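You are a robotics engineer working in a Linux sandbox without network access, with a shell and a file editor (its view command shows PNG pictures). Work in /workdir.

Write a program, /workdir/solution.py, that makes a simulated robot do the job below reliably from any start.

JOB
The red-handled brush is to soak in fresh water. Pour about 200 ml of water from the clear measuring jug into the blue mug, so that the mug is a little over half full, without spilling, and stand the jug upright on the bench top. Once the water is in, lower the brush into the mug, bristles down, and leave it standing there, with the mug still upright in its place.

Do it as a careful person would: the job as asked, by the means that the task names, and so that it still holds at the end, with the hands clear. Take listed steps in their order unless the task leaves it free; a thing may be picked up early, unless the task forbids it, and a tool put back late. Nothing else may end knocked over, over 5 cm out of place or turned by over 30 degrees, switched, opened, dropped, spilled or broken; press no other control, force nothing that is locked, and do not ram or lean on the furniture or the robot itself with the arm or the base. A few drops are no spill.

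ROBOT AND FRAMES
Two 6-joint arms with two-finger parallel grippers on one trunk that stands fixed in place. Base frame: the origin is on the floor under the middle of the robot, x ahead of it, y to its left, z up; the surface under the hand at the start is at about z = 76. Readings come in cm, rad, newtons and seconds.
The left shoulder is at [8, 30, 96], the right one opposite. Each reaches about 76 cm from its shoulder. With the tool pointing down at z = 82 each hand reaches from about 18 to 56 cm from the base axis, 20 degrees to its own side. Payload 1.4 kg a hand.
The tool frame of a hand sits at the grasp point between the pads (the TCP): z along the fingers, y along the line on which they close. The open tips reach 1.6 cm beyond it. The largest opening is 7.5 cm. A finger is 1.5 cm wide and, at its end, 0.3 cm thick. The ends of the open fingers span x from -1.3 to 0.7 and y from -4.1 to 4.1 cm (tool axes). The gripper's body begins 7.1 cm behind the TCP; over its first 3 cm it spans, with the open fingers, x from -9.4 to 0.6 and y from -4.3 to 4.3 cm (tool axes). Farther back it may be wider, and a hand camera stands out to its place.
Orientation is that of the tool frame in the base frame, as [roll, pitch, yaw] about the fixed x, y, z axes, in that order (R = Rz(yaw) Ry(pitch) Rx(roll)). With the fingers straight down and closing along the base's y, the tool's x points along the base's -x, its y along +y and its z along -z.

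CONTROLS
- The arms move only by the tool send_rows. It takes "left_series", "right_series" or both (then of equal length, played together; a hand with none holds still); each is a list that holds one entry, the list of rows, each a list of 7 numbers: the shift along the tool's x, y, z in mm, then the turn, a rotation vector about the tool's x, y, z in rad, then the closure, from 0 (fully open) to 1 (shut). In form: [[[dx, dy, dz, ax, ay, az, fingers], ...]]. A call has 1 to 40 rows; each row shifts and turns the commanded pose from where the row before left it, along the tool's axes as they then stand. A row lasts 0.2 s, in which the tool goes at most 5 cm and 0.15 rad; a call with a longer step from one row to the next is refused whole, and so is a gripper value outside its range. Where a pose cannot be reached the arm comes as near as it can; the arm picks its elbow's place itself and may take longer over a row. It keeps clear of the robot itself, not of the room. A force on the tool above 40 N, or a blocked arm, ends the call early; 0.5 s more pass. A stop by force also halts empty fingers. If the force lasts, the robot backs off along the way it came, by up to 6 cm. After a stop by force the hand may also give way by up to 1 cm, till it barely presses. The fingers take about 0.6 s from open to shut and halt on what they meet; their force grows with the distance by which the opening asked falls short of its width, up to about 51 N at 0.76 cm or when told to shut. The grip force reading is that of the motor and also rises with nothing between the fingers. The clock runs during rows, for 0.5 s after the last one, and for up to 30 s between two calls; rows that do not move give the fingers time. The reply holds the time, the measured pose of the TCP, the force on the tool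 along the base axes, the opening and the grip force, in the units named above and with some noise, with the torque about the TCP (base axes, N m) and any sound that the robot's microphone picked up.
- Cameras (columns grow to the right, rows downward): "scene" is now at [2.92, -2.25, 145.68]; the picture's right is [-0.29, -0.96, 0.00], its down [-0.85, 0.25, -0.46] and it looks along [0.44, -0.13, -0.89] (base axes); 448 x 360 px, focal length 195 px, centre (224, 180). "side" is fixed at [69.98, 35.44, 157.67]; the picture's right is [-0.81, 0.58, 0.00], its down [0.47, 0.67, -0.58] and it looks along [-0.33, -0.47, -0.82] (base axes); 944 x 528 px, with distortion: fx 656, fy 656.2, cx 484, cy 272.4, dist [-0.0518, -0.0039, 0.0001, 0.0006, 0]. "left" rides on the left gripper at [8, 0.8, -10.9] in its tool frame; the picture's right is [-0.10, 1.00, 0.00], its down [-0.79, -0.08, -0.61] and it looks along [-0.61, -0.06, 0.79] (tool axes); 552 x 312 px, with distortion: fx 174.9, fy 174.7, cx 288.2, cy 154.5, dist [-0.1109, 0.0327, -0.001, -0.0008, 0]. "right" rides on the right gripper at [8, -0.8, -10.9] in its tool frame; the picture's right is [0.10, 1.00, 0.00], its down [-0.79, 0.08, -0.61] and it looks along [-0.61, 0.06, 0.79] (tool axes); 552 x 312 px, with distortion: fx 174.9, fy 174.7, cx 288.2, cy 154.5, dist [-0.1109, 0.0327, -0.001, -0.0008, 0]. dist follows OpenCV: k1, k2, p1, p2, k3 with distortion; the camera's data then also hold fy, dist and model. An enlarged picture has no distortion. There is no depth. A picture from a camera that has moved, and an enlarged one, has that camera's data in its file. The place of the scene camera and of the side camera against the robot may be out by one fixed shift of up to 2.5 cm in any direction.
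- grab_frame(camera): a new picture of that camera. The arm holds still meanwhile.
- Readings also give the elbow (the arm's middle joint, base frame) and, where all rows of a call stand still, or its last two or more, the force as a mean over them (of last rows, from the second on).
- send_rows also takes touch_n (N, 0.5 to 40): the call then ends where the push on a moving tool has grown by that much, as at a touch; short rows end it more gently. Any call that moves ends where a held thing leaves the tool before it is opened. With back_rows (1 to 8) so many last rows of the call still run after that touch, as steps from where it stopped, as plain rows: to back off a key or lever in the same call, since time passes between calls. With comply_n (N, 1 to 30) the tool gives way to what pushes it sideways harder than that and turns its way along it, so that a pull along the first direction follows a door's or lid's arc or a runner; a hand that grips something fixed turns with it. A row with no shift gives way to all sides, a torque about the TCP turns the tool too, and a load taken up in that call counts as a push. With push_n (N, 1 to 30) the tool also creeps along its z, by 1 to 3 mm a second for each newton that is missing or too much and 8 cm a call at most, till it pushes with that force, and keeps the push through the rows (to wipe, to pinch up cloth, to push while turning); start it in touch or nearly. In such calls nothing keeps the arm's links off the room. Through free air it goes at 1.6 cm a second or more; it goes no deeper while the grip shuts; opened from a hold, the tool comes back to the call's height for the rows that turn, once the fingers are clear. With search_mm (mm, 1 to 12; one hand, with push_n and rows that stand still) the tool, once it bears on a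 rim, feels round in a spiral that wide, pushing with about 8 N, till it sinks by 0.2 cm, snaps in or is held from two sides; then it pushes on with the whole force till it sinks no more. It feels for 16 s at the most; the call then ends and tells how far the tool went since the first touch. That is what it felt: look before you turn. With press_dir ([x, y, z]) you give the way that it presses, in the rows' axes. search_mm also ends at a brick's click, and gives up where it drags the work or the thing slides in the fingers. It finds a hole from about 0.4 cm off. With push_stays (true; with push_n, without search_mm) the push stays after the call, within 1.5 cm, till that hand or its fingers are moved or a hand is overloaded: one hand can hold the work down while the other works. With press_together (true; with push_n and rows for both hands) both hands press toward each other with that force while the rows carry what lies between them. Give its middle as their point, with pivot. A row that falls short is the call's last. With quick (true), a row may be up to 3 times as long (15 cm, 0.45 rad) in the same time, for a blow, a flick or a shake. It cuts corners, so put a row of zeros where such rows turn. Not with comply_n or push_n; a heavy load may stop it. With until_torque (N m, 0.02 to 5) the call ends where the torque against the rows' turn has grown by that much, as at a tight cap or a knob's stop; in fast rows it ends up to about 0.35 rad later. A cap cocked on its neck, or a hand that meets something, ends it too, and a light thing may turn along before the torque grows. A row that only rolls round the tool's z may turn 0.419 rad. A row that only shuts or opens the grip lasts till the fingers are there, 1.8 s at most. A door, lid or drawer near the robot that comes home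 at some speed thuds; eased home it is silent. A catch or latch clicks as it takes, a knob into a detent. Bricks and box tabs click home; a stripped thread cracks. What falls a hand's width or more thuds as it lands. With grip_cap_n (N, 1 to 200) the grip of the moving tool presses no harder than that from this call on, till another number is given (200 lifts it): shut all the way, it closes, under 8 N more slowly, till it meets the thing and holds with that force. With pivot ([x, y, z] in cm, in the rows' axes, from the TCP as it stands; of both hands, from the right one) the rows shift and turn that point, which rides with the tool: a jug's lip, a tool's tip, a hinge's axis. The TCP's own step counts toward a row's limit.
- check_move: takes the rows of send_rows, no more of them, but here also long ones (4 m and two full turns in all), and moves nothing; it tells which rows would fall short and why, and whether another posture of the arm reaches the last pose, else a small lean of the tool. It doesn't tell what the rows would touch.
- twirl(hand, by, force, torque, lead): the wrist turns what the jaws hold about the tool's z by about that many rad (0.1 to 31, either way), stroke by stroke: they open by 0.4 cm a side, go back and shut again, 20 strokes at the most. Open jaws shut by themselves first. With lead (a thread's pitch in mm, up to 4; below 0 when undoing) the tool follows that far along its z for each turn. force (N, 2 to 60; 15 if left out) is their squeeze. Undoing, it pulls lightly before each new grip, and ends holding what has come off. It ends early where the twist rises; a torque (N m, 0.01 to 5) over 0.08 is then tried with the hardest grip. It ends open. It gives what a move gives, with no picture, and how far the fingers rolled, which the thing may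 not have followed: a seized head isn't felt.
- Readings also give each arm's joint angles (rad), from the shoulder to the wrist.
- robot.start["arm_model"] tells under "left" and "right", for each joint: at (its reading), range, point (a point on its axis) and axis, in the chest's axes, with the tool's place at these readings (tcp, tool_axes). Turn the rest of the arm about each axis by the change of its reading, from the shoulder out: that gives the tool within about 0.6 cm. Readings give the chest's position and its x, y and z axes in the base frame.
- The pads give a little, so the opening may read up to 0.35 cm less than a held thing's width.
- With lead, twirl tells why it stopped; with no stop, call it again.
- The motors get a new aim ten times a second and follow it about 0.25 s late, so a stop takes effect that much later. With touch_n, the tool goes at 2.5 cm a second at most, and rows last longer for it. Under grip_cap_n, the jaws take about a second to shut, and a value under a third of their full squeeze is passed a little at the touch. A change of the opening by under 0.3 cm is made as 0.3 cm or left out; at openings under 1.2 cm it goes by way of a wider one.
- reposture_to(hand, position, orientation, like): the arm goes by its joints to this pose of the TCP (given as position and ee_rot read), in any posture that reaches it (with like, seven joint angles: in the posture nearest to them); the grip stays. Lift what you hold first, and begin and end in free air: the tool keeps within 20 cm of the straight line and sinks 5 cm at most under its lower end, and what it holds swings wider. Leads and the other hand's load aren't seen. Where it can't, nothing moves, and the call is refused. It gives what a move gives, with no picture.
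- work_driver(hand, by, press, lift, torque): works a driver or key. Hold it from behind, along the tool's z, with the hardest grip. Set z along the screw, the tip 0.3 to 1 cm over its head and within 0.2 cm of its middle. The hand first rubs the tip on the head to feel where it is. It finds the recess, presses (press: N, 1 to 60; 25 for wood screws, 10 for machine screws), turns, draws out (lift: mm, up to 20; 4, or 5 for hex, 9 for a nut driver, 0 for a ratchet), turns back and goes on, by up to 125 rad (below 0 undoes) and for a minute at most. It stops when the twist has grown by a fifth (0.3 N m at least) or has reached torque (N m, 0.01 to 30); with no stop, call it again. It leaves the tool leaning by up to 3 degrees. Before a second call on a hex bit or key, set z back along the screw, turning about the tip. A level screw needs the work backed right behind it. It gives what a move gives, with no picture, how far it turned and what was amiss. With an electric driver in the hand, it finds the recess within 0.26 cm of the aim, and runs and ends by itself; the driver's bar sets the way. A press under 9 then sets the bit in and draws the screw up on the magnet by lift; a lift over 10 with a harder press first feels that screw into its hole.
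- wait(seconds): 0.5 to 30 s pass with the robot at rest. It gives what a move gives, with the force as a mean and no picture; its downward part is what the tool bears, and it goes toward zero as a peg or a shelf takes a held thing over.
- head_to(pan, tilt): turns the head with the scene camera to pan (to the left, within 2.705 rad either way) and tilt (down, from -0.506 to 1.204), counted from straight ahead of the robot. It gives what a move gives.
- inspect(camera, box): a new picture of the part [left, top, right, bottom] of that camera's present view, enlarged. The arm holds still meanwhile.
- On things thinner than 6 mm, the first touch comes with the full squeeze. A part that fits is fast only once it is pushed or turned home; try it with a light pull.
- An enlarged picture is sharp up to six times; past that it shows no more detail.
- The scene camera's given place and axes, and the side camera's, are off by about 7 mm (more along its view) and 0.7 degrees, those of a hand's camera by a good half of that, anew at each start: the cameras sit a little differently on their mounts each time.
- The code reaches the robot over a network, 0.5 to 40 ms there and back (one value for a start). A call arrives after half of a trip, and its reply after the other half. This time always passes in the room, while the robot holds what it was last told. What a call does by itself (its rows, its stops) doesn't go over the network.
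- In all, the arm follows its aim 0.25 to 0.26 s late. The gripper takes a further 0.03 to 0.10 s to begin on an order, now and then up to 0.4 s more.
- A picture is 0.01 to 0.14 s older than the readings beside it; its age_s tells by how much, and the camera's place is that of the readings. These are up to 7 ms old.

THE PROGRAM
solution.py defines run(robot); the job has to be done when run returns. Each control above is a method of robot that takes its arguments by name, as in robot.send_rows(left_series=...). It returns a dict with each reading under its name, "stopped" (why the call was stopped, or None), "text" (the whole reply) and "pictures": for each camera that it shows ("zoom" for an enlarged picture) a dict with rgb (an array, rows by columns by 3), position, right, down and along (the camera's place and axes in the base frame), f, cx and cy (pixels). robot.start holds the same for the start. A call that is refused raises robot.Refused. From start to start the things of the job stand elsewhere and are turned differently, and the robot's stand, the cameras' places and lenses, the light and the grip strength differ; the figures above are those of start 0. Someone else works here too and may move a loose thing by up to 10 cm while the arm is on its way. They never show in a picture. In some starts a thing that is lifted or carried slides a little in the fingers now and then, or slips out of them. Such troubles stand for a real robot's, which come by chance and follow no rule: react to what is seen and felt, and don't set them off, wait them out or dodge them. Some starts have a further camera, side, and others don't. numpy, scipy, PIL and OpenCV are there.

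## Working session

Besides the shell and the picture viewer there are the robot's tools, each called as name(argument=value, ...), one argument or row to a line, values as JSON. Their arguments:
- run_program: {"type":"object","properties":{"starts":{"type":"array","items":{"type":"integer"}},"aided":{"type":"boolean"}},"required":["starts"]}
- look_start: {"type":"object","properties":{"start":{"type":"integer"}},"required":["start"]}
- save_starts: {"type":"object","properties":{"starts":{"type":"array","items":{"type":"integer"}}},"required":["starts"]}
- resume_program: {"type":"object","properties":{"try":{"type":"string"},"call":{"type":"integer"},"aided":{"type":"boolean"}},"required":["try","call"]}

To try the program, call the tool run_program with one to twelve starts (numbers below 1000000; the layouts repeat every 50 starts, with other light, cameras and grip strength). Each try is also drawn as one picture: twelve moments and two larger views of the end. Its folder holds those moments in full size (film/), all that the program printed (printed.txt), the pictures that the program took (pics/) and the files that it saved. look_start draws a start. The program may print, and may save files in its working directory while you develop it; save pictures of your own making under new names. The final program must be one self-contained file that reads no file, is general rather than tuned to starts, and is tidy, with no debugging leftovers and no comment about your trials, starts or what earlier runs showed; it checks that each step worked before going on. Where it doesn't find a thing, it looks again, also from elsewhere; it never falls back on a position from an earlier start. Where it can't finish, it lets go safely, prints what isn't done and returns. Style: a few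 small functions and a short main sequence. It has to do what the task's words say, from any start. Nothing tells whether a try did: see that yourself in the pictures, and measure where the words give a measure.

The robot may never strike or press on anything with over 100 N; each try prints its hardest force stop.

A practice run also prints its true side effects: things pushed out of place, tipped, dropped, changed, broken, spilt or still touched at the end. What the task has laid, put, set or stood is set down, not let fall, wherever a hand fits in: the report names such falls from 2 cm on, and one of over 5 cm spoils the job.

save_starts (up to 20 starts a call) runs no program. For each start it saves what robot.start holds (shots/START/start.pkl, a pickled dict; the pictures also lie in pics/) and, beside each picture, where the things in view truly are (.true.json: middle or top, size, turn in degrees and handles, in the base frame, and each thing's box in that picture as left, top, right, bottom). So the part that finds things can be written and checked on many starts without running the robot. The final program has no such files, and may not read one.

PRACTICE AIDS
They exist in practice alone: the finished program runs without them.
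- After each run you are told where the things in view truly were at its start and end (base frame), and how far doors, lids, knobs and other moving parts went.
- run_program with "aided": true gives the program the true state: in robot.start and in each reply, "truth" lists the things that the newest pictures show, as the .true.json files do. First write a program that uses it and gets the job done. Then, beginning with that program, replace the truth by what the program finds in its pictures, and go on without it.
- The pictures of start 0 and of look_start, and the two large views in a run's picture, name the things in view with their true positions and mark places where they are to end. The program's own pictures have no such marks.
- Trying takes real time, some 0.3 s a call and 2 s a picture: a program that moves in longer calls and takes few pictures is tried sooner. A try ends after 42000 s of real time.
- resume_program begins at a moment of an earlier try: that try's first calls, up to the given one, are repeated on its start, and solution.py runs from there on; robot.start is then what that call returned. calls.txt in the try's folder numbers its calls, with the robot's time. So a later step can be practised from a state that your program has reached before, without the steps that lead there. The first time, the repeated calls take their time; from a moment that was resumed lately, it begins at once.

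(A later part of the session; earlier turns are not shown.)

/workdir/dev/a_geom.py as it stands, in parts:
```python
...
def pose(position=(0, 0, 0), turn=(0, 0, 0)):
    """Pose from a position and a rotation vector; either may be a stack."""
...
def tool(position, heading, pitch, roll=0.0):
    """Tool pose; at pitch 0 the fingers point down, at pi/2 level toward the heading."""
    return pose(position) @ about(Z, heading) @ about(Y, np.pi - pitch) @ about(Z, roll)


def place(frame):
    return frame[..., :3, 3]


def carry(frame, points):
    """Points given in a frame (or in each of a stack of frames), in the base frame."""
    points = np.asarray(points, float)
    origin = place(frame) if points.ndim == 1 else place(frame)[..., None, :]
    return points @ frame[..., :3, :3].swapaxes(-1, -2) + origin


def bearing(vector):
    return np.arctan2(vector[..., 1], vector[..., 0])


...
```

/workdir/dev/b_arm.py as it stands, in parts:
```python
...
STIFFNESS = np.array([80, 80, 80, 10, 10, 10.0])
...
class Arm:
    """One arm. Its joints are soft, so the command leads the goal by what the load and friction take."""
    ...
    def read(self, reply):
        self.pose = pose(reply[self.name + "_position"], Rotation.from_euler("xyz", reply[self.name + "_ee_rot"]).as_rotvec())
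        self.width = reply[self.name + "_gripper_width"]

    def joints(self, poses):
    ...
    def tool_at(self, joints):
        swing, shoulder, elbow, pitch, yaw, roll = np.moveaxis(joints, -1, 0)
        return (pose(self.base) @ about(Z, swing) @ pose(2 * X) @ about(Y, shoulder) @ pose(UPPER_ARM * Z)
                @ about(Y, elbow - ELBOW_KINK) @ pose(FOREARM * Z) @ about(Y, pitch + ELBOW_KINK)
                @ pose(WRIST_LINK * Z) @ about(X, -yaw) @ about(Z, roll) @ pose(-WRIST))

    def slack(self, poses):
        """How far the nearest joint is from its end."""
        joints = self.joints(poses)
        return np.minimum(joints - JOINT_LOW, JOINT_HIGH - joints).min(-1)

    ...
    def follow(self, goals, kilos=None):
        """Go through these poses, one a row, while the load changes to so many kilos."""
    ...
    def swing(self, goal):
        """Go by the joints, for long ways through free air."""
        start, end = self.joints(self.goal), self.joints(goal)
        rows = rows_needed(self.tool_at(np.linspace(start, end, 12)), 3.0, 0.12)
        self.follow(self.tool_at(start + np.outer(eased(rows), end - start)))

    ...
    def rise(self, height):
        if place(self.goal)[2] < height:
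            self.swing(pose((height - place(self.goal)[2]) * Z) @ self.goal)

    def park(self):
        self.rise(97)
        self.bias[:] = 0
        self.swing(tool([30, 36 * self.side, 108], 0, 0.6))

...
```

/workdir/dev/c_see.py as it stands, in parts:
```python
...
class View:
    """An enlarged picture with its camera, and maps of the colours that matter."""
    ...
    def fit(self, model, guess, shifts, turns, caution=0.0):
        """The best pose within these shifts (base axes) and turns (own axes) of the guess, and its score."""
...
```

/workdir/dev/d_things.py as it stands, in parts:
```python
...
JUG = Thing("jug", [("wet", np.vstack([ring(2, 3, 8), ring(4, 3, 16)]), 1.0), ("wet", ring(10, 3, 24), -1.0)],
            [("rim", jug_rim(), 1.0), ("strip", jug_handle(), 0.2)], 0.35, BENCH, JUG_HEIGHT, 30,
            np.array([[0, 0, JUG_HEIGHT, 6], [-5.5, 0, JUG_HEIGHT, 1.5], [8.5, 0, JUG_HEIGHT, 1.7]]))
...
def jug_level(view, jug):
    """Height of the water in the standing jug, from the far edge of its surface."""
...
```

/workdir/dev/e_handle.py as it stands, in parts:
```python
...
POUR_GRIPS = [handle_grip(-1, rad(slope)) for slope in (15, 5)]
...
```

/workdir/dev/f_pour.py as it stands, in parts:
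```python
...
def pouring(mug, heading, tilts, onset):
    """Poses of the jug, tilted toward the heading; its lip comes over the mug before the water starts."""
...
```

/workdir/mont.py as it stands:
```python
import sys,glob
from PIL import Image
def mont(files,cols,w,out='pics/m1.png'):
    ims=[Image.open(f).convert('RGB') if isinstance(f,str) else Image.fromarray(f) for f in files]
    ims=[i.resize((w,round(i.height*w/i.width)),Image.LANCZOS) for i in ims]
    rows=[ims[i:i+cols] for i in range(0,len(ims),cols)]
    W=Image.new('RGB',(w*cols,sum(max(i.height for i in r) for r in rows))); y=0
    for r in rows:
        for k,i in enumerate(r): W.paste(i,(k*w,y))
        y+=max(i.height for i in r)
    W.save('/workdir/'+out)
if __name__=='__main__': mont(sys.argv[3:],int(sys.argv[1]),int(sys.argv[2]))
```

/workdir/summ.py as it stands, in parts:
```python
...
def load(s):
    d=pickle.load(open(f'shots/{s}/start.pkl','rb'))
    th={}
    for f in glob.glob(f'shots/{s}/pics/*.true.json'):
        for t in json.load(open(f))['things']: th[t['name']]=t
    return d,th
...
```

View /workdir/pics/m1.png

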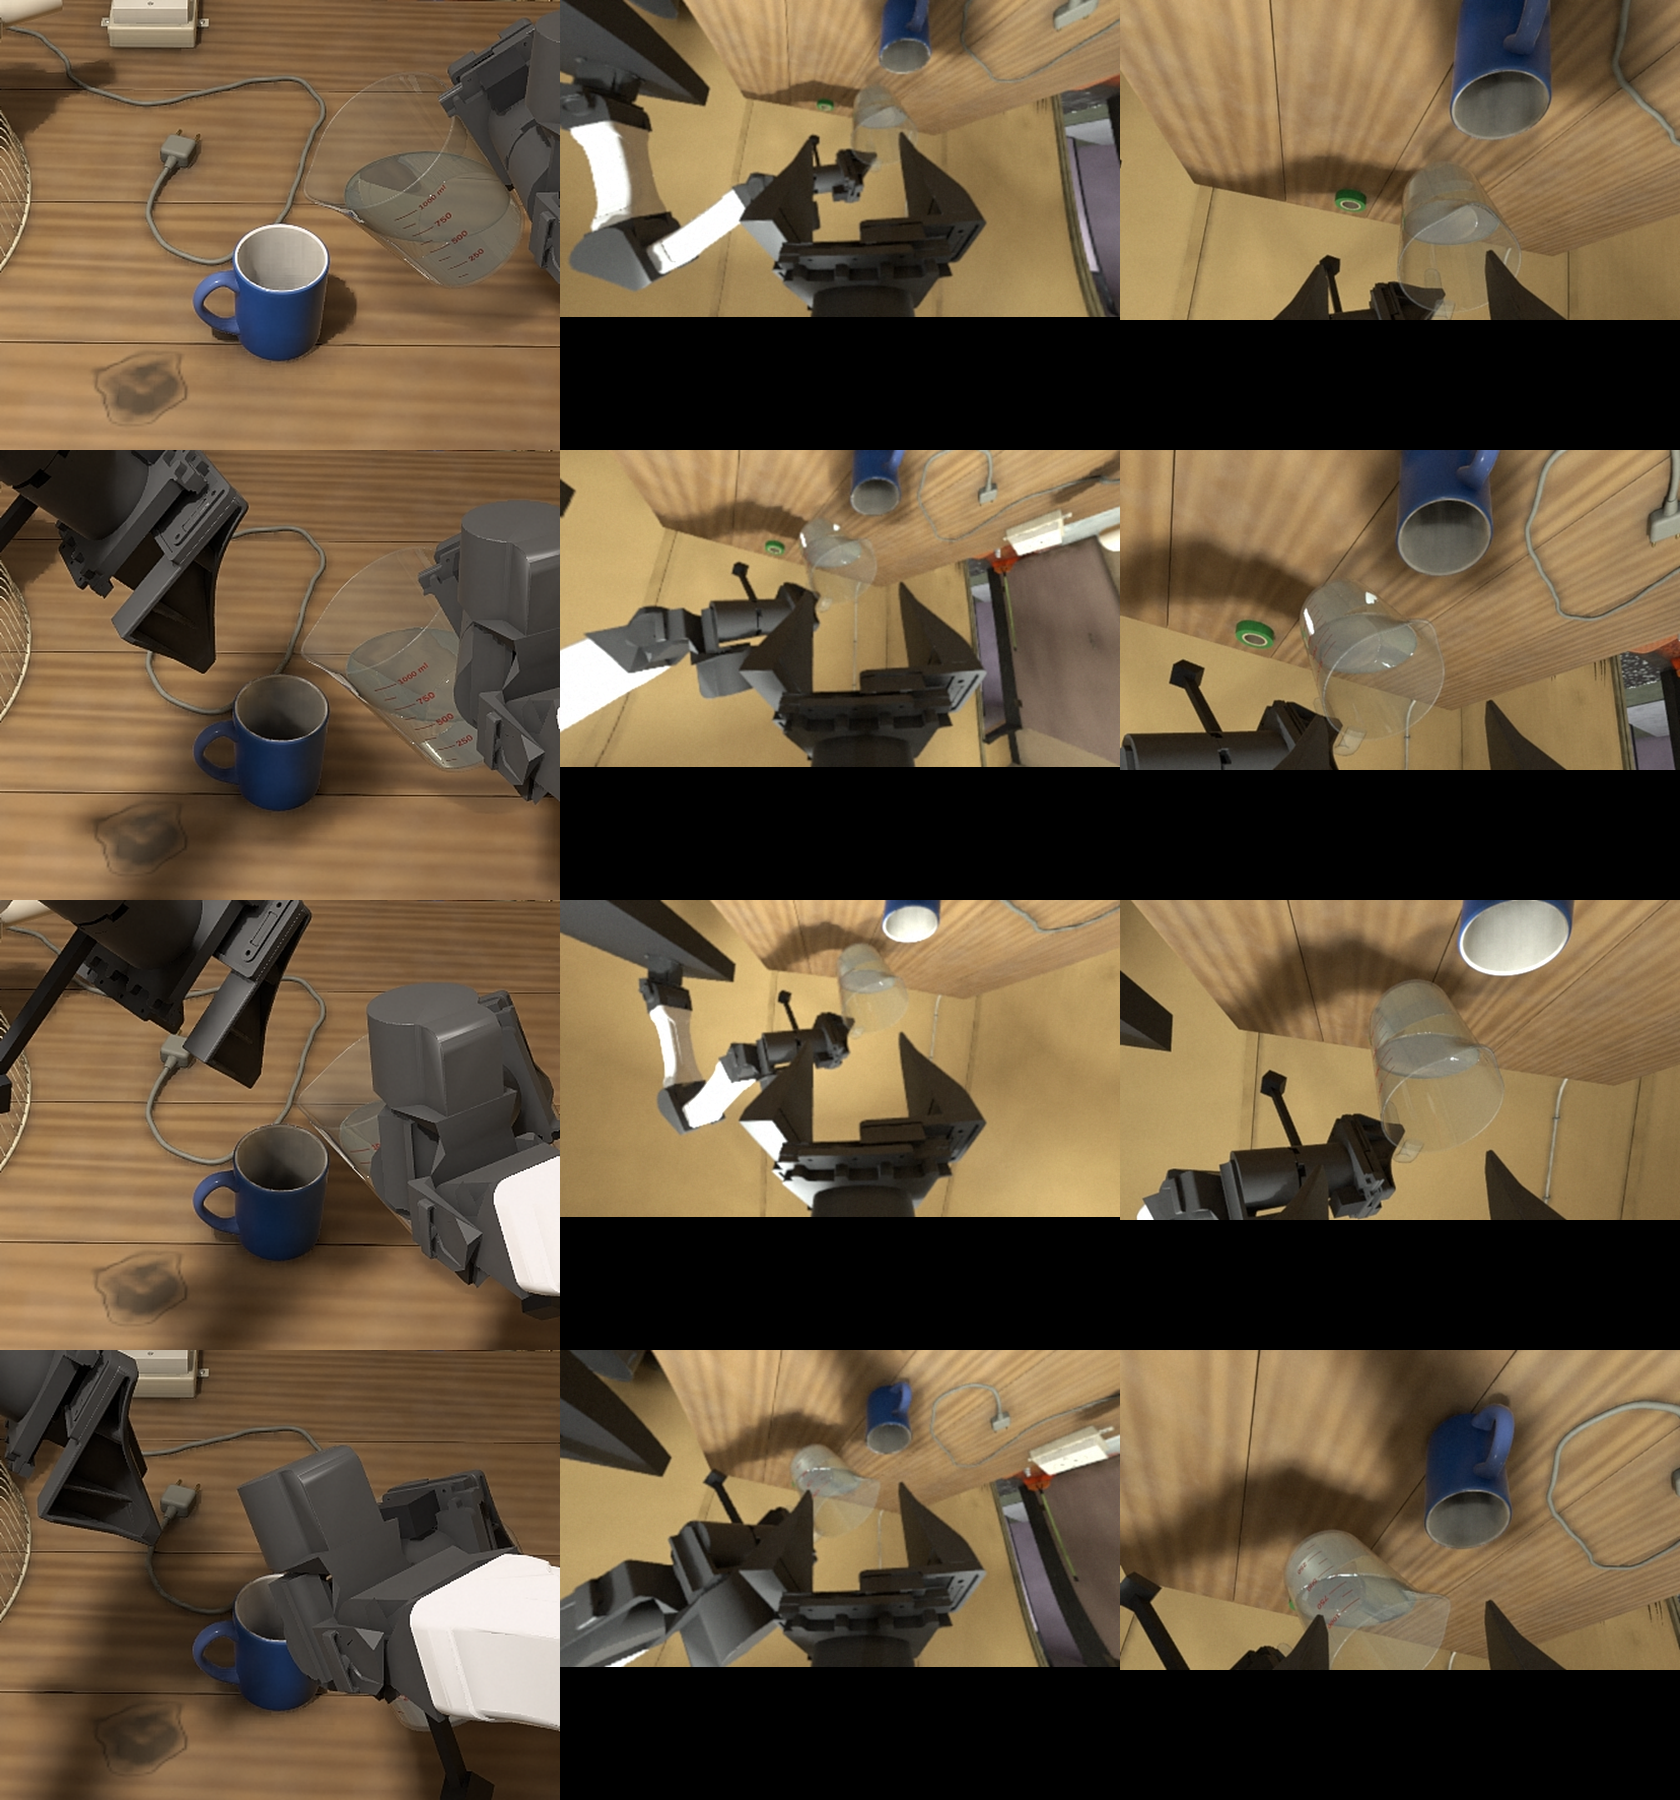

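```bash
cd /workdir && cat tp1.py | head -30; cat summ.py; cat mk.sh; cat > tp2.py <<'E'
exec(open('dev/a_geom.py').read()+open('dev/b_arm.py').read()+open('dev/c_see.py').read()+open('dev/d_things.py').read()+open('dev/e_handle.py').read()+open('dev/f_pour.py').read())
import json,glob,pickle
np.set_printoptions(precision=1,suppress=True,linewidth=200)
class R: start=pickle.load(open('shots/0/start.pkl','rb'))
arm=Arm(R,'right')
def lead(hands,hold,kilos=.62,band=0):
    lp=carry(inv(hold),4.3*Z); q=arm.joints(hands)
    h=carry(arm.tool_at(q[:,None]+1e-4*np.eye(7,6)),lp)[...,2]
    dq=.0981*kilos*(h[:,:6]-h[:,6:])/1e-4/STIFFNESS
    return norm(place(arm.tool_at(q+dq+band*np.array([0,-.018,-.015,-.01,0,0])))-place(hands),axis=-1)
for m in ((42,0),(50,-9),(50,10),(60,-4),(60,10),(66,0),(68,8),(72,-5),(72,5)):
    mug=pose([*m,76],rad(90)*Z); out=[]
    for a in (60,70,80,90,100,120):
        b=[]
        for g in POUR_GRIPS:
            H=pouring(mug,bearing(place(mug))+rad(a),np.linspace(0,1.05,8),.83)@g.hold
            b.append((arm.slack(H).min(),lead(H[:7],g.hold).max(),lead(H[:7],g.hold,band=1).max()))
        out.append('%3d: %5.2f %5.2f %4.1f %4.1f'%(a,b[0][0],b[1][0],b[0][1],b[0][2]))
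    print(m,' | '.join(out))
E
python tp2.py
```

```text
import sys,time
exec(''.join(open('dev/'+f).read() for f in 'a_geom.py b_arm.py c_see.py d_things.py e_handle.py f_pour.py g_brush.py'.split()))
from summ import load
np.set_printoptions(precision=2,suppress=True,linewidth=200); deg=np.degrees
def tp(t,off,z=76):
    y=rad(t['yaw']); return pose([t['centre'][0]-off*cos(y),t['centre'][1]-off*sin(y),z],Z*y)
class Rb: pass
TAPE=None
def free_spots(view,thing,frames): return clearance(carry(frames,thing.posts[:,:3]*[1,1,0]),thing.posts[:,3],TAPE)>1.5
def desc(g):
    h=g.hold
    return 'rim%d/%d'%(deg(bearing(place(h))),deg(np.arccos(-h[2,2]))) if h[2,3]>11 else 'side%d'%np.sign(h[1,2]) if h[2,3]>5 else 'x%.0f a%.0f'%(h[0,3],-deg(np.arcsin(h[0,2])))
f=lambda P:'(%.0f,%.0f,%.0f)'%(P[0,3],P[1,3],deg(bearing(P[:3,0])))
def plan(s,J,M,B,arms):
    out='%d'%s; t0=time.time()
    try:
        arm=arms[0]; pg,hd=plan_pour(arm,M,7.2); out+=' g%.0f %.0f'%(deg(-np.arcsin(pg.hold[2,2])),deg(hd-bearing(place(M))))
        for i in range(4):
            if ready_to_pour(arm,pg,J,M,hd): break
            a,g,sh,tn=plan_shift([arm],JUG,J,JUG_GRIPS,posts(MUG,M),None,pour_merit(arm,pg,M,hd)); e=grip_ease(a,J,g,posts(MUG,M))
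            J=pose(-LIFT*Z)@slide(J,sh,tn,np.ones(1))[0]; out+=' %s %s e%.2f %s'%(a.name[0],desc(g),e,f(J))
        else: out+=' FAIL'
        J=pose(-LIFT*Z)@pouring(M,hd,0.,1.); ob=np.vstack([posts(MUG,M),posts(JUG,J)]); op=dip_options(arms,M,ob); out+=' |'
        for i in range(4):
            m=dip_merits(op,B,ob)
            if m.max()>1.5: o=op[m.argmax()]; out+=' %s %s h%.0f m%.1f'%(o[0].name[0],desc(o[1]),deg(o[3]),m.max()); break
            a,g,sh,tn=plan_shift(arms,BRUSH,B,BRUSH_GRIPS,ob,None,lambda b:dip_merits(op,b,ob).max(0)); e=grip_ease(a,B,g,ob)
            B=pose(-LIFT*Z)@slide(B,sh,tn,np.ones(1))[0]; out+=' [%s %s e%.2f %s]'%(a.name[0],desc(g),e,f(B))
        else: out+=' FAIL'
    except Trouble as t: out+=' TROUBLE %s'%t
import json,pickle,glob,sys,os,numpy as np
def load(s):
    d=pickle.load(open(f'shots/{s}/start.pkl','rb'))
    th={}
    for f in glob.glob(f'shots/{s}/pics/*.true.json'):
        for t in json.load(open(f))['things']: th[t['name']]=t
    return d,th
if __name__=='__main__':
  for s in sorted(int(x) for x in os.listdir('shots')):
    d,th=load(s)
    j,m,b,t=[th.get(n) for n in('measuring jug','mug','dusting brush','wooden bench top')]
    f=lambda o:'%5.1f %5.1f %4d'%(o['centre'][0],o['centre'][1],o['yaw']) if o else None
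    print(s,'side' in d['pictures'],'| jug',f(j),'| mug',f(m),'| brush',f(b),'| bench',t['top'][:2],'| R',np.round(d['right_position']),'L',np.round(d['left_position']), j['size'],m['size'])
#!/bin/sh
cd /workdir/dev; cat "$@" > ../solution.py
(42, 0)  60: -0.53 -0.50  3.1  4.1 |  70: -0.02 -0.12  4.4  5.6 |  80:  0.01 -0.17  5.3  6.7 |  90:  0.15 -0.08  5.5  7.1 | 100:  0.35  0.05  5.7  7.3 | 120:  0.64  0.33  6.1  7.8
(50, -9)  60: -0.19 -0.00  3.6  4.7 |  70:  0.04 -0.09  4.9  6.2 |  80:  0.13 -0.09  5.5  7.0 |  90:  0.29  0.01  5.7  7.3 | 100:  0.49  0.14  5.8  7.5 | 120:  0.75  0.42  6.4  8.2
(50, 10)  60:  0.10  0.16  4.7  6.1 |  70:  0.27  0.17  5.8  7.3 |  80:  0.49  0.20  6.4  8.1 |  90:  0.61  0.29  6.6  8.4 | 100:  0.72  0.41  6.8  8.7 | 120:  0.92  0.74  7.5  9.5
(60, -4)  60:  0.12  0.20  4.9  6.4 |  70:  0.30  0.18  5.9  7.5 |  80:  0.52  0.22  6.5  8.2 |  90:  0.63  0.31  6.7  8.5 | 100:  0.75  0.44  6.9  8.8 | 120:  0.90  0.76  7.6  9.7
(60, 10)  60:  0.17  0.28  5.7  7.3 |  70:  0.37  0.36  6.7  8.4 |  80:  0.59  0.41  7.2  9.1 |  90:  0.81  0.51  7.4  9.4 | 100:  0.95  0.66  7.7  9.8 | 120: -0.18  0.24  8.5 10.7
(66, 0)  60:  0.18  0.29  5.8  7.4 |  70:  0.38  0.35  6.7  8.5 |  80:  0.60  0.41  7.2  9.1 |  90:  0.82  0.52  7.4  9.4 | 100:  0.96  0.66  7.7  9.8 | 120: -0.18  0.21  8.5 10.7
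(68, 8)  60: -0.18  0.34  6.4  8.2 |  70:  0.28  0.50  7.3  9.2 |  80:  0.45  0.57  7.9  9.9 |  90:  0.51  0.70  8.1 10.2 | 100:  0.48  0.68  8.4 10.6 | 120: -0.18 -0.18  9.2 11.5
(72, -5)  60:  0.22  0.34  6.2  7.9 |  70:  0.43  0.45  7.1  9.0 |  80:  0.64  0.52  7.6  9.6 |  90:  0.72  0.63  7.9 10.0 | 100:  0.70  0.80  8.1 10.3 | 120: -0.18 -0.18  9.0 11.3
(72, 5)  60: -0.18  0.12  6.7  8.5 |  70: -0.18  0.40  7.6  9.5 |  80:  0.15  0.51  8.1 10.2 |  90:  0.23  0.52  8.4 10.5 | 100:  0.18  0.46  8.6 10.9 | 120: -0.18 -0.18 10.2 11.6
```

```bash
cd /workdir && cat > dev/e8.py <<'E'
np.set_printoptions(precision=1,suppress=True,linewidth=200)
def run(robot):
    f=open('log.txt','w')
    def P(*a): print(*a,file=f,flush=True)
    for name in ('right','left'):
        arm=Arm(robot,name); arm.rise(100)
        for k,g in enumerate((tool([30,36*arm.side,108],0,.6),tool([58,16*arm.side,104],0,1.3))):
            arm.swing(g); q=arm.joints(g); e={}
            for d in (1,-1):
                arm.swing(arm.tool_at(q-d*.08)); arm.swing(g); e[d]=(q-arm.joints(arm.pose))*100
            P(name,k,'band',(e[1]-e[-1])/2,'mid',(e[1]+e[-1])/2)
        if name=='right':
            for d in (.5,1,2,3,4,5,6,4,2,0):
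                arm.follow([arm.tool_at(q+d/100)]*2); P('   ',d,(arm.joints(arm.pose)-q)*100)
        arm.park()
E
./mk.sh a_geom.py b_arm.py e8.py
```

```text
(no output)
```

run_program(
  starts=[49,0,1,2,3],
  aided=true,
)

```text
start 49: the program ran to its end; ended at 59 s after 34 calls; force stops 0; side effects: none; picture: runs/023_start49/film.png
truly, at the start (base frame, cm): measuring jug middle [53.5, -20.3, 83.2], turned -70.0 degrees; mug middle [60.2, -1.8, 80.7], turned 104.0 degrees; wooden bench top top [68.0, 25.0, 76.0], turned -90.0 degrees; dusting brush middle [35.9, 12.0, 76.8], turned -113.0 degrees; insulating tape middle [54.0, -45.0, 76.9], turned -90.0 degrees; right bench drawer middle [45.4, -11.0, 63.6], slid to 0.0 (shut 0.0, open 34.0); white fan head middle [75.5, 44.0, 92.0], turned -152.0 degrees; white guard nut middle [75.5, 44.0, 84.6], turned -152.0 degrees; rear fan guard middle [75.5, 44.0, 80.9], turned -152.0 degrees; swing knob middle [71.5, 51.5, 95.5], slid to 0.0 (shut 0.0, open 0.8); motor shaft middle [75.5, 44.0, 80.6], turned to 0.0 degrees (shut 0.0, open 360.0); black speed dial middle [79.0, 26.5, 91.8], turned to 0.0 degrees (shut 0.0, open 135.0); left bench drawer middle [45.4, 61.0, 63.6], slid to 0.0 (shut 0.0, open 34.0); neck bracket middle [79.6, 36.3, 91.7], turned to -0.0 degrees (shut 0.0, open 35.0); round fan neck middle [82.3, 31.1, 91.8], turned -152.0 degrees; grey motor lead middle [81.0, 33.7, 100.9]
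truly, at the end (base frame, cm): measuring jug middle [53.5, -20.3, 83.2], turned -70.0 degrees; mug middle [60.2, -1.8, 80.7], turned 104.0 degrees; wooden bench top top [68.0, 25.0, 76.0], turned -90.0 degrees; dusting brush middle [35.9, 12.0, 76.8], turned -113.0 degrees; insulating tape middle [54.0, -45.0, 76.9], turned -90.0 degrees
truly, parts that move: right bench drawer slides from 0 (shut) to 340 (open) mm: 0 at the start, 0 to 0 on the way, 0 at the end; swing knob slides from 0 (shut) to 8 (open) mm: 0 at the start, 0 to 0 on the way, 0 at the end; motor shaft turns from 0 (shut) to 360 (open) degrees: 0 at the start, 0 to 0 on the way, 0 at the end; black speed dial turns from 0 (shut) to 135 (open) degrees: 0 at the start, 0 to 0 on the way, 0 at the end; left bench drawer slides from 0 (shut) to 340 (open) mm: 0 at the start, 0 to 0 on the way, 0 at the end; neck bracket turns from 0 (shut) to 35 (open) degrees: -0 at the start, -0 to -0 on the way, -0 at the end

start 0: the program ran to its end; ended at 60 s after 34 calls; force stops 0; side effects: none; picture: runs/023_start0/film.png
truly, at the start (base frame, cm): measuring jug middle [48.2, -16.4, 83.2], turned 23.0 degrees; mug middle [58.1, 1.5, 80.7], turned -159.0 degrees; wooden bench top top [73.0, 25.0, 76.0], turned -90.0 degrees; dusting brush middle [53.0, 12.0, 76.8], turned -180.0 degrees; insulating tape middle [59.0, -45.0, 76.9], turned -90.0 degrees; right bench drawer middle [50.4, -11.0, 63.6], slid to 0.0 (shut 0.0, open 34.0); left bench drawer middle [50.4, 61.0, 63.6], slid to 0.0 (shut 0.0, open 34.0); swing knob middle [76.5, 51.5, 95.5], slid to 0.0 (shut 0.0, open 0.8); white fan head middle [80.5, 44.0, 92.0], turned -152.0 degrees; white guard nut middle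 [80.5, 44.0, 84.6], turned -152.0 degrees; rear fan guard middle [80.5, 44.0, 80.9], turned -152.0 degrees; motor shaft middle [80.5, 44.0, 80.6], turned to 0.0 degrees (shut 0.0, open 360.0); black speed dial middle [84.0, 26.5, 91.8], turned to 0.0 degrees (shut 0.0, open 135.0)
truly, at the end (base frame, cm): measuring jug middle [48.2, -16.4, 83.2], turned 23.0 degrees; mug middle [58.1, 1.5, 80.7], turned -159.0 degrees; wooden bench top top [73.0, 25.0, 76.0], turned -90.0 degrees; dusting brush middle [53.0, 12.0, 76.8], turned -180.0 degrees; insulating tape middle [59.0, -45.0, 76.9], turned -90.0 degrees
truly, parts that move: right bench drawer slides from 0 (shut) to 340 (open) mm: 0 at the start, 0 to 0 on the way, 0 at the end; left bench drawer slides from 0 (shut) to 340 (open) mm: 0 at the start, 0 to 0 on the way, 0 at the end; swing knob slides from 0 (shut) to 8 (open) mm: 0 at the start, 0 to 0 on the way, 0 at the end; motor shaft turns from 0 (shut) to 360 (open) degrees: 0 at the start, 0 to 0 on the way, 0 at the end; black speed dial turns from 0 (shut) to 135 (open) degrees: 0 at the start, 0 to 0 on the way, 0 at the end; neck bracket turns from 0 (shut) to 35 (open) degrees: -0 at the start, -0 to -0 on the way, -0 at the end

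start 1: the program ran to its end; ended at 59 s after 34 calls; force stops 0; side effects: none; picture: runs/023_start1/film.png
truly, at the start (base frame, cm): measuring jug middle [58.1, -24.3, 83.2], turned 163.0 degrees; mug middle [50.9, 1.7, 80.7], turned 135.0 degrees; wooden bench top top [68.0, 30.0, 76.0], turned -90.0 degrees; dusting brush middle [48.0, 17.0, 76.8], turned -180.0 degrees; insulating tape middle [54.0, -40.0, 76.9], turned -90.0 degrees; right bench drawer middle [45.4, -6.0, 63.6], slid to 0.0 (shut 0.0, open 34.0); black speed dial middle [79.0, 31.5, 91.8], turned to 0.0 degrees (shut 0.0, open 135.0); white fan head middle [75.5, 49.0, 92.0], turned -152.0 degrees; white guard nut middle [75.5, 49.0, 84.6], turned -152.0 degrees; rear fan guard middle [75.5, 49.0, 80.9], turned -152.0 degrees; motor shaft middle [75.5, 49.0, 80.6], turned to 0.0 degrees (shut 0.0, open 360.0); neck bracket middle [79.6, 41.3, 91.7], turned to -0.0 degrees (shut 0.0, open 35.0); tilt ratchet middle [79.8, 40.9, 91.8], turned to -0.0 degrees (shut 0.0, open 20.0); cross-head pivot bolt middle [80.9, 39.0, 91.8], turned 11.0 degrees; swing knob middle [71.5, 56.5, 95.5], slid to 0.0 (shut 0.0, open 0.8); round fan neck middle [82.3, 36.1, 91.8], turned -152.0 degrees
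truly, at the end (base frame, cm): measuring jug middle [58.1, -24.3, 83.2], turned 163.0 degrees; mug middle [50.9, 1.7, 80.7], turned 135.0 degrees; wooden bench top top [68.0, 30.0, 76.0], turned -90.0 degrees; dusting brush middle [48.0, 17.0, 76.8], turned -180.0 degrees; insulating tape middle [54.0, -40.0, 76.9], turned -90.0 degrees
truly, parts that move: right bench drawer slides from 0 (shut) to 340 (open) mm: 0 at the start, 0 to 0 on the way, 0 at the end; black speed dial turns from 0 (shut) to 135 (open) degrees: 0 at the start, 0 to 0 on the way, 0 at the end; motor shaft turns from 0 (shut) to 360 (open) degrees: 0 at the start, 0 to 0 on the way, 0 at the end; neck bracket turns from 0 (shut) to 35 (open) degrees: -0 at the start, -0 to -0 on the way, -0 at the end; tilt ratchet turns from 0 (shut) to 20 (open) degrees: -0 at the start, -0 to -0 on the way, -0 at the end; swing knob slides from 0 (shut) to 8 (open) mm: 0 at the start, 0 to 0 on the way, 0 at the end

start 2: the program ran to its end; ended at 59 s after 34 calls; force stops 0; side effects: none; picture: runs/023_start2/film.png
truly, at the start (base frame, cm): measuring jug middle [44.0, -11.9, 83.2], turned 62.0 degrees; mug middle [62.6, 4.5, 80.7], turned 119.0 degrees; wooden bench top top [73.0, 30.0, 76.0], turned -90.0 degrees; dusting brush middle [53.0, 17.0, 76.8], turned -180.0 degrees; insulating tape middle [59.0, -40.0, 76.9], turned -90.0 degrees; right bench drawer middle [50.4, -6.0, 63.6], slid to 0.0 (shut 0.0, open 34.0); black speed dial middle [84.0, 31.5, 91.8], turned to 0.0 degrees (shut 0.0, open 135.0); left bench drawer middle [50.4, 66.0, 63.6], slid to 0.0 (shut 0.0, open 34.0)
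truly, at the end (base frame, cm): measuring jug middle [44.0, -11.9, 83.2], turned 62.0 degrees; mug middle [62.6, 4.5, 80.7], turned 119.0 degrees; wooden bench top top [73.0, 30.0, 76.0], turned -90.0 degrees; dusting brush middle [53.0, 17.0, 76.8], turned -180.0 degrees; insulating tape middle [59.0, -40.0, 76.9], turned -90.0 degrees
truly, parts that move: right bench drawer slides from 0 (shut) to 340 (open) mm: 0 at the start, 0 to 0 on the way, 0 at the end; black speed dial turns from 0 (shut) to 135 (open) degrees: 0 at the start, 0 to 0 on the way, 0 at the end; left bench drawer slides from 0 (shut) to 340 (open) mm: 0 at the start, 0 to 0 on the way, 0 at the end; neck bracket turns from 0 (shut) to 35 (open) degrees: -0 at the start, -0 to -0 on the way, -0 at the end; motor shaft turns from 0 (shut) to 360 (open) degrees: 0 at the start, 0 to 0 on the way, 0 at the end; swing knob slides from 0 (shut) to 8 (open) mm: 0 at the start, 0 to 0 on the way, 0 at the end

start 3: the program ran to its end; ended at 59 s after 34 calls; force stops 0; side effects: none; picture: runs/023_start3/film.png
truly, at the start (base frame, cm): measuring jug middle [60.8, -21.0, 83.2], turned 88.0 degrees; mug middle [60.1, 2.9, 80.7], turned 35.0 degrees; wooden bench top top [78.0, 35.0, 76.0], turned -90.0 degrees; dusting brush middle [58.5, 18.2, 76.8], turned -176.0 degrees; insulating tape middle [64.0, -35.0, 76.9], turned -90.0 degrees; right bench drawer middle [55.4, -1.0, 63.6], slid to 0.0 (shut 0.0, open 34.0)
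truly, at the end (base frame, cm): measuring jug middle [60.8, -21.0, 83.2], turned 88.0 degrees; mug middle [60.1, 2.9, 80.7], turned 35.0 degrees; wooden bench top top [78.0, 35.0, 76.0], turned -90.0 degrees; dusting brush middle [58.5, 18.2, 76.8], turned -176.0 degrees
truly, parts that move: right bench drawer slides from 0 (shut) to 340 (open) mm: 0 at the start, 0 to 0 on the way, 0 at the end; black speed dial turns from 0 (shut) to 135 (open) degrees: 0 at the start, 0 to 0 on the way, 0 at the end; neck bracket turns from 0 (shut) to 35 (open) degrees: -0 at the start, -0 to -0 on the way, -0 at the end; motor shaft turns from 0 (shut) to 360 (open) degrees: 0 at the start, 0 to 0 on the way, 0 at the end
```

```bash
cd /workdir && cat runs/023_start49/log.txt; grep -h band runs/023_start[0-3]/log.txt
```

```text
right 0 band [0.4 0.3 0.7 0.5 0.5 0.2] mid [ 0.3  0.2  0.1 -0.2 -0.1  0.3]
right 1 band [0.3 1.2 0.8 0.9 0.8 0.5] mid [ 0.1 -0.  -0.1 -0.4 -0.3  0.1]
    0.5 [0.4 1.2 1.  0.8 1.1 0.3]
    1 [0.6 1.2 1.  0.7 1.1 0.9]
    2 [1.6 1.3 1.5 1.6 1.7 1.7]
    3 [2.8 1.9 2.4 2.4 2.2 2.7]
    4 [3.6 3.  3.7 3.  3.7 3.6]
    5 [4.7 4.1 4.7 3.6 4.3 4.7]
    6 [5.5 4.8 5.7 4.9 5.7 5.7]
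    4 [4.5 4.7 5.7 3.8 4.8 4.3]
    2 [2.1 3.3 2.8 3.  3.1 2.8]
    0 [0.3 1.  1.4 0.1 0.4 0.7]
left 0 band [0.5 0.6 0.3 0.9 0.1 0.9] mid [ 0.2 -0.1  0.5 -0.6  0.   0. ]
left 1 band [0.2 1.1 0.7 0.9 0.7 0.6] mid [ 0.1 -0.1 -0.1 -0.7 -0.1 -0.1]
right 0 band [1.1 0.6 0.7 0.5 0.  1.1] mid [ 0.6 -0.3  0.2 -0.1 -0.2  0.6]
right 1 band [0.5 1.1 0.8 0.6 0.4 0.6] mid [ 0.2  0.1 -0.6 -0.1 -0.4  0.1]
left 0 band [0.6 0.9 0.2 0.8 0.2 1. ] mid [-0.4 -0.1  0.2 -0.3  0.4 -0.2]
left 1 band [0.3 1.2 1.  0.6 0.6 0.4] mid [-0.2  0.1 -0.  -0.5  0.2 -0.1]
right 0 band [0.2 0.3 1.2 0.6 0.8 0.4] mid [ 0.1  0.1 -0.  -0.3 -0.1 -0.2]
right 1 band [0.4 1.4 0.4 0.9 0.4 0.4] mid [ 0.3  0.2 -0.4 -0.1 -0.5  0.1]
left 0 band [0.  0.6 0.3 1.  0.8 0.3] mid [-0.1  0.1 -0.1 -0.1 -0.   0.3]
left 1 band [0.2 1.4 0.5 0.9 0.7 0.7] mid [ 0.  -0.1 -0.3 -0.   0.1 -0.4]
right 0 band [0.5 0.4 0.9 0.9 0.3 0.5] mid [-0.1 -0.1 -0.3 -0.  -0.  -0. ]
right 1 band [0.6 1.1 0.4 1.2 0.2 0.5] mid [ 0.2 -0.2  0.5 -0.2 -0.3  0.3]
left 0 band [0.4 0.5 1.3 0.3 0.3 0.8] mid [-0.4 -0.4  0.6 -0.6  0.6 -0.3]
left 1 band [0.  0.8 1.1 0.2 0.5 0.4] mid [ 0.  -0.  -0.3 -0.7  0.  -0.2]
right 0 band [-0.   0.3  1.1  0.4  0.6  0.3] mid [ 0.3  0.4 -0.4 -0.  -0.3  0.2]
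right 1 band [0.4 0.9 1.  0.9 0.2 0.4] mid [-0.2 -0.2 -0.3 -0.1  0.2 -0.1]
left 0 band [0.2 0.8 0.8 0.7 0.5 0.2] mid [ 0.1 -0.3  0.1 -0.2  0.  -0.1]
left 1 band [0.2 1.  1.  0.8 1.  0.2] mid [ 0.  -0.2  0.2 -0.5 -0.1  0.2]
```

```bash
cd /workdir && cat tv5.py; python - <<'E'
import pickle
d=pickle.load(open('runs/007_start0/data.pkl','rb')); print(type(d), list(d.keys()) if isinstance(d,dict) else len(d))
d=pickle.load(open('runs/012_start13/data.pkl','rb')); print(type(d), list(d.keys()) if isinstance(d,dict) else len(d))
E
grep -h level runs/013_start*/log.txt; cat runs/013_start0/log.txt
```

```text
from tv3 import *
import tv3
def onb(v,P,h):
    p=carry(P,h*Z); return pose((p-v.eye)*((76+h-v.eye[2])/(p[2]-v.eye[2])-1))@P
for tz in (1.6,1.4,1.2):
  tv3.TIP[2]=tz; E=[]
  for d in load_all():
    if 'tips' not in d: continue
    J,M,B,o=d['J'],d['M'],d['B'],d['o']
    v=View(d['measuring jug'],o,place(J)); j,sj=v.fit(JUG_TOP,J,[3,2,2.5],[0,0,.2]); dz=place(j)[2]-76; j=onb(v,j,14.5)
    v2=View(d['mug'],o,place(M)); m,sm=v2.fit(MUG_RIM,M,[3,3,2.5],[0,0,0]); dm=place(m)[2]-76; m=onb(v2,m,9.5)
    v3=View(d['dusting brush'],o,place(B)); br,sb=v3.fit(BRUSH,B,[3,3,0],[0,0,.3])
    E.append(np.r_[o,(place(j)-place(J))[:2],dz,(place(m)-place(M))[:2],dm,(place(br)-place(B))[:2]])
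  print(tz,np.mean(E,0),'\n   ',np.std(E,0))
<class 'dict'> ['truth', 'wide', 'mid', 'measuring jug', 'mug', 'dusting brush', 'side', 'truth2']
<class 'dict'> ['truth', 'wide', 'mid', 'measuring jug', 'mug', 'dusting brush', 'left', 'right', 'tips', 'left_zoom', 'right_zoom']
 18   27 level 6.95
 18   27 level 6.80
 14   27 offset [-1.5 -0.2  0.4]
 16   27 check mug s0.81 (59.9 2.3 76.0 -180) true-est pt [-0.  -0.1 -0. ] rot [ 0. -0. 21.] tilt 0
 18   27 check jug s0.78 (46.8 -17.1 76.0 23) true-est pt [-0.1  0.2 -0.1] rot [-0. -0. -1.] tilt 0
 18   27 level 6.95
 18   27 pour plan side1/15 120
 18   27 shift right rim-78/25 [13.2  3.1  0. ] -84
 22   34 check jug s0.77 (46.8 -17.1 76.0 23) true-est pt [-0.1  0.2 -0.1] rot [-0. -0. -1.] tilt 0
 27   40 held jug rim-78/25 w0.40 err [ 0.1 -0.1 -0.2] true-est pt [-0.1  0.   0.6] rot [-1.  1.  2.] tilt 2
 29   44 held jug rim-78/25 w0.40 err [-0.1  0.  -0.4] true-est pt [-0.2  0.3  0.5] rot [-3.  2.  1.] tilt 4
 30   46 STOPPED stopped in row 7 (right hand): the held thing left the tool; the commanded pose is now the measured one
 30   46 END {'jug': ([48.4, -16.3, 83.2], 0), 'mug': ([58.1, 1.5, 80.7], 0), 'brush': ([53.0, 12.0, 76.8], 0)}
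```

```bash
cd /workdir && cat tv3.py | head -40; cat > tv6.py <<'E'
exec(''.join(open('dev/'+f).read() for f in 'a_geom.py b_arm.py c_see.py d_things.py'.split()))
import pickle,glob
from mont import mont
ims=[]
for f in sorted(glob.glob('runs/007_start*/data.pkl')+glob.glob('runs/012_start*/data.pkl')):
    d=pickle.load(open(f,'rb')); t=[x for x in d['truth'] if x['name']=='measuring jug'][0] if isinstance(d['truth'],list) else d['truth']['measuring jug']
    y=rad(t['yaw']); J=pose([t['centre'][0]-1.55*cos(y),t['centre'][1]-1.55*sin(y),76],Z*y)
    v=View(d['measuring jug'],np.zeros(3),place(J)); j,s=v.fit(JUG.fine,J,[4,4,0],[0,0,.2])
    print(f.split('/')[1],'%.2f'%s,'%.2f'%jug_level(v,j),end=' | '); ims.append(d['measuring jug']['rgb'])
mont(ims,5,320)
E
python tv6.py
```

```text
from tv2 import *
import glob
def load_all():
    out=[]
    for f in sorted(glob.glob('runs/007_start*/data.pkl')+glob.glob('runs/012_start*/data.pkl')):
        d=pickle.load(open(f,'rb')); T=d['truth']; d['s']=int(f.split('start')[1].split('/')[0])
        d['J'],d['M'],d['B']=tp(T['measuring jug'],1.55),tp(T['mug'],1.9),tp(T['dusting brush'],0,76.8)
        o=np.array([1.0,-.4,-2.2])
        if 'tips' in d:
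            C=np.array([55,-5,80.]); a,b=View(d['mid'],0,C),View(d['tips'],0,C); obs=[tipfind(b,a,d[n])[0] for n in('left','right')]
            tips=np.array([carry(d[n],TIP) for n in('left','right')])
            o=least_squares(lambda o:np.r_[(np.array(b.project(tips-o)).T-obs).ravel()/b.scale/.3,o/2.5],np.zeros(3)).x
        d['o']=o; out.append(d)
    return out
if __name__=='__main__':
  D=load_all(); A=[];H=[];Mg=[];Br=[];Top=[]
  for d in D:
    v=View(d['measuring jug'],d['o'],place(d['J'])); j,sj=v.fit([JUG_TOP[0]],d['J'],[3,3,0],[0,0,0])
    jz,_=v.fit([JUG_TOP[0]],j,[3,3,3],[0,0,0])
    a,r=np.meshgrid(np.linspace(0,2*np.pi,360),np.linspace(5,7.5,101))
    A.append(v.sample(v.ridges(v.grey,.6),carry(j,xyz(r*cos(a),r*sin(a),14.5).reshape(-1,3)).reshape(101,360,3)))
    x,z=np.meshgrid(np.linspace(4,12,161),np.linspace(16,0,321)); 
    side=abs(j[:3,1]@(v.eye-place(j))/norm(v.eye-place(j)))
    if side>.45: H.append(v.sample(v.maps['strip'],carry(j,xyz(x,0,z).reshape(-1,3)).reshape(321,161,3)))
    v2=View(d['mug'],d['o'],place(d['M'])); m,sm=v2.fit([('glaze',ring(3.65,9.5),1)],d['M'],[3,3,0],[0,0,0]); m=pose(place(m))
    r=np.linspace(3,4.3,27); Mg.append([[v2.sample(im,carry(m,xyz(r*cos(t),r*sin(t),9.5))) for t in rad([0,90,180,270])] for im in (v2.rgb[...,0].copy(),v2.grey)])
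    v3=View(d['dusting brush'],d['o'],place(d['B'])); b,_=v3.fit(BRUSH,d['B'],[3,3,0],[0,0,.1])
    x,y=np.meshgrid(np.linspace(-13,13,521),np.linspace(-4,4,161)); Br.append(np.dstack([v3.sample(v3.rgb[...,c].copy(),carry(b,xyz(x,y,0).reshape(-1,3)).reshape(161,521,3)) for c in range(3)]))
    print(d['s'],'%.2f'%sj,'dz %.1f'%(place(jz)[2]-76),end='; ')
  A=np.mean(A,0); r=np.linspace(5,7.5,101); print(); print([ (t,round(r[A[:,t].argmax()],2)) for t in list(range(0,140,20))+list(range(140,222,5))+list(range(240,360,20))])
  Mg=np.mean(Mg,0); print(np.linspace(3,4.3,27)); print(Mg[0].round(0)); print(Mg[1][[1,3]].mean(0).round(1))
  g=lambda a:np.dstack([np.clip(a,0,255).astype(np.uint8)]*3)
  Hm=g(np.mean(H,0)*255); Hm[::20,:,0]=120; Hm[:,::20,0]=120
  Bm=np.mean(Br,0).astype(np.uint8); Bm[::20,:,2]=200; Bm[:,::20,2]=200
  from PIL import Image
  W=Image.new('RGB',(1400,660)); W.paste(Image.fromarray(g(A*1000)).resize((720,202)),(0,0)); W.paste(Image.fromarray(Bm).resize((1042,322)),(0,220)); W.paste(Image.fromarray(Hm).resize((322,642)),(1060,0)); W.save('pics/m1.png')
007_start0 0.67 6.95 | 007_start1 0.43 6.75 | 007_start10 0.66 6.80 | 007_start11 0.43 6.80 | 007_start2 0.67 6.75 | 007_start3 0.50 6.80 | 007_start4 0.54 6.80 | 007_start5 0.67 7.00 | 007_start6 0.50 7.15 | 007_start7 0.58 7.30 | 007_start8 0.40 6.85 | 007_start9 0.71 6.95 | 012_start13 0.59 6.75 | 012_start17 0.54 6.80 | 012_start18 0.44 6.90 | 012_start24 0.48 6.90 | 012_start27 0.77 6.85 | 012_start30 0.52 6.80 | 012_start35 0.59 6.70 | 012_start43 0.44 6.50 | 
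```

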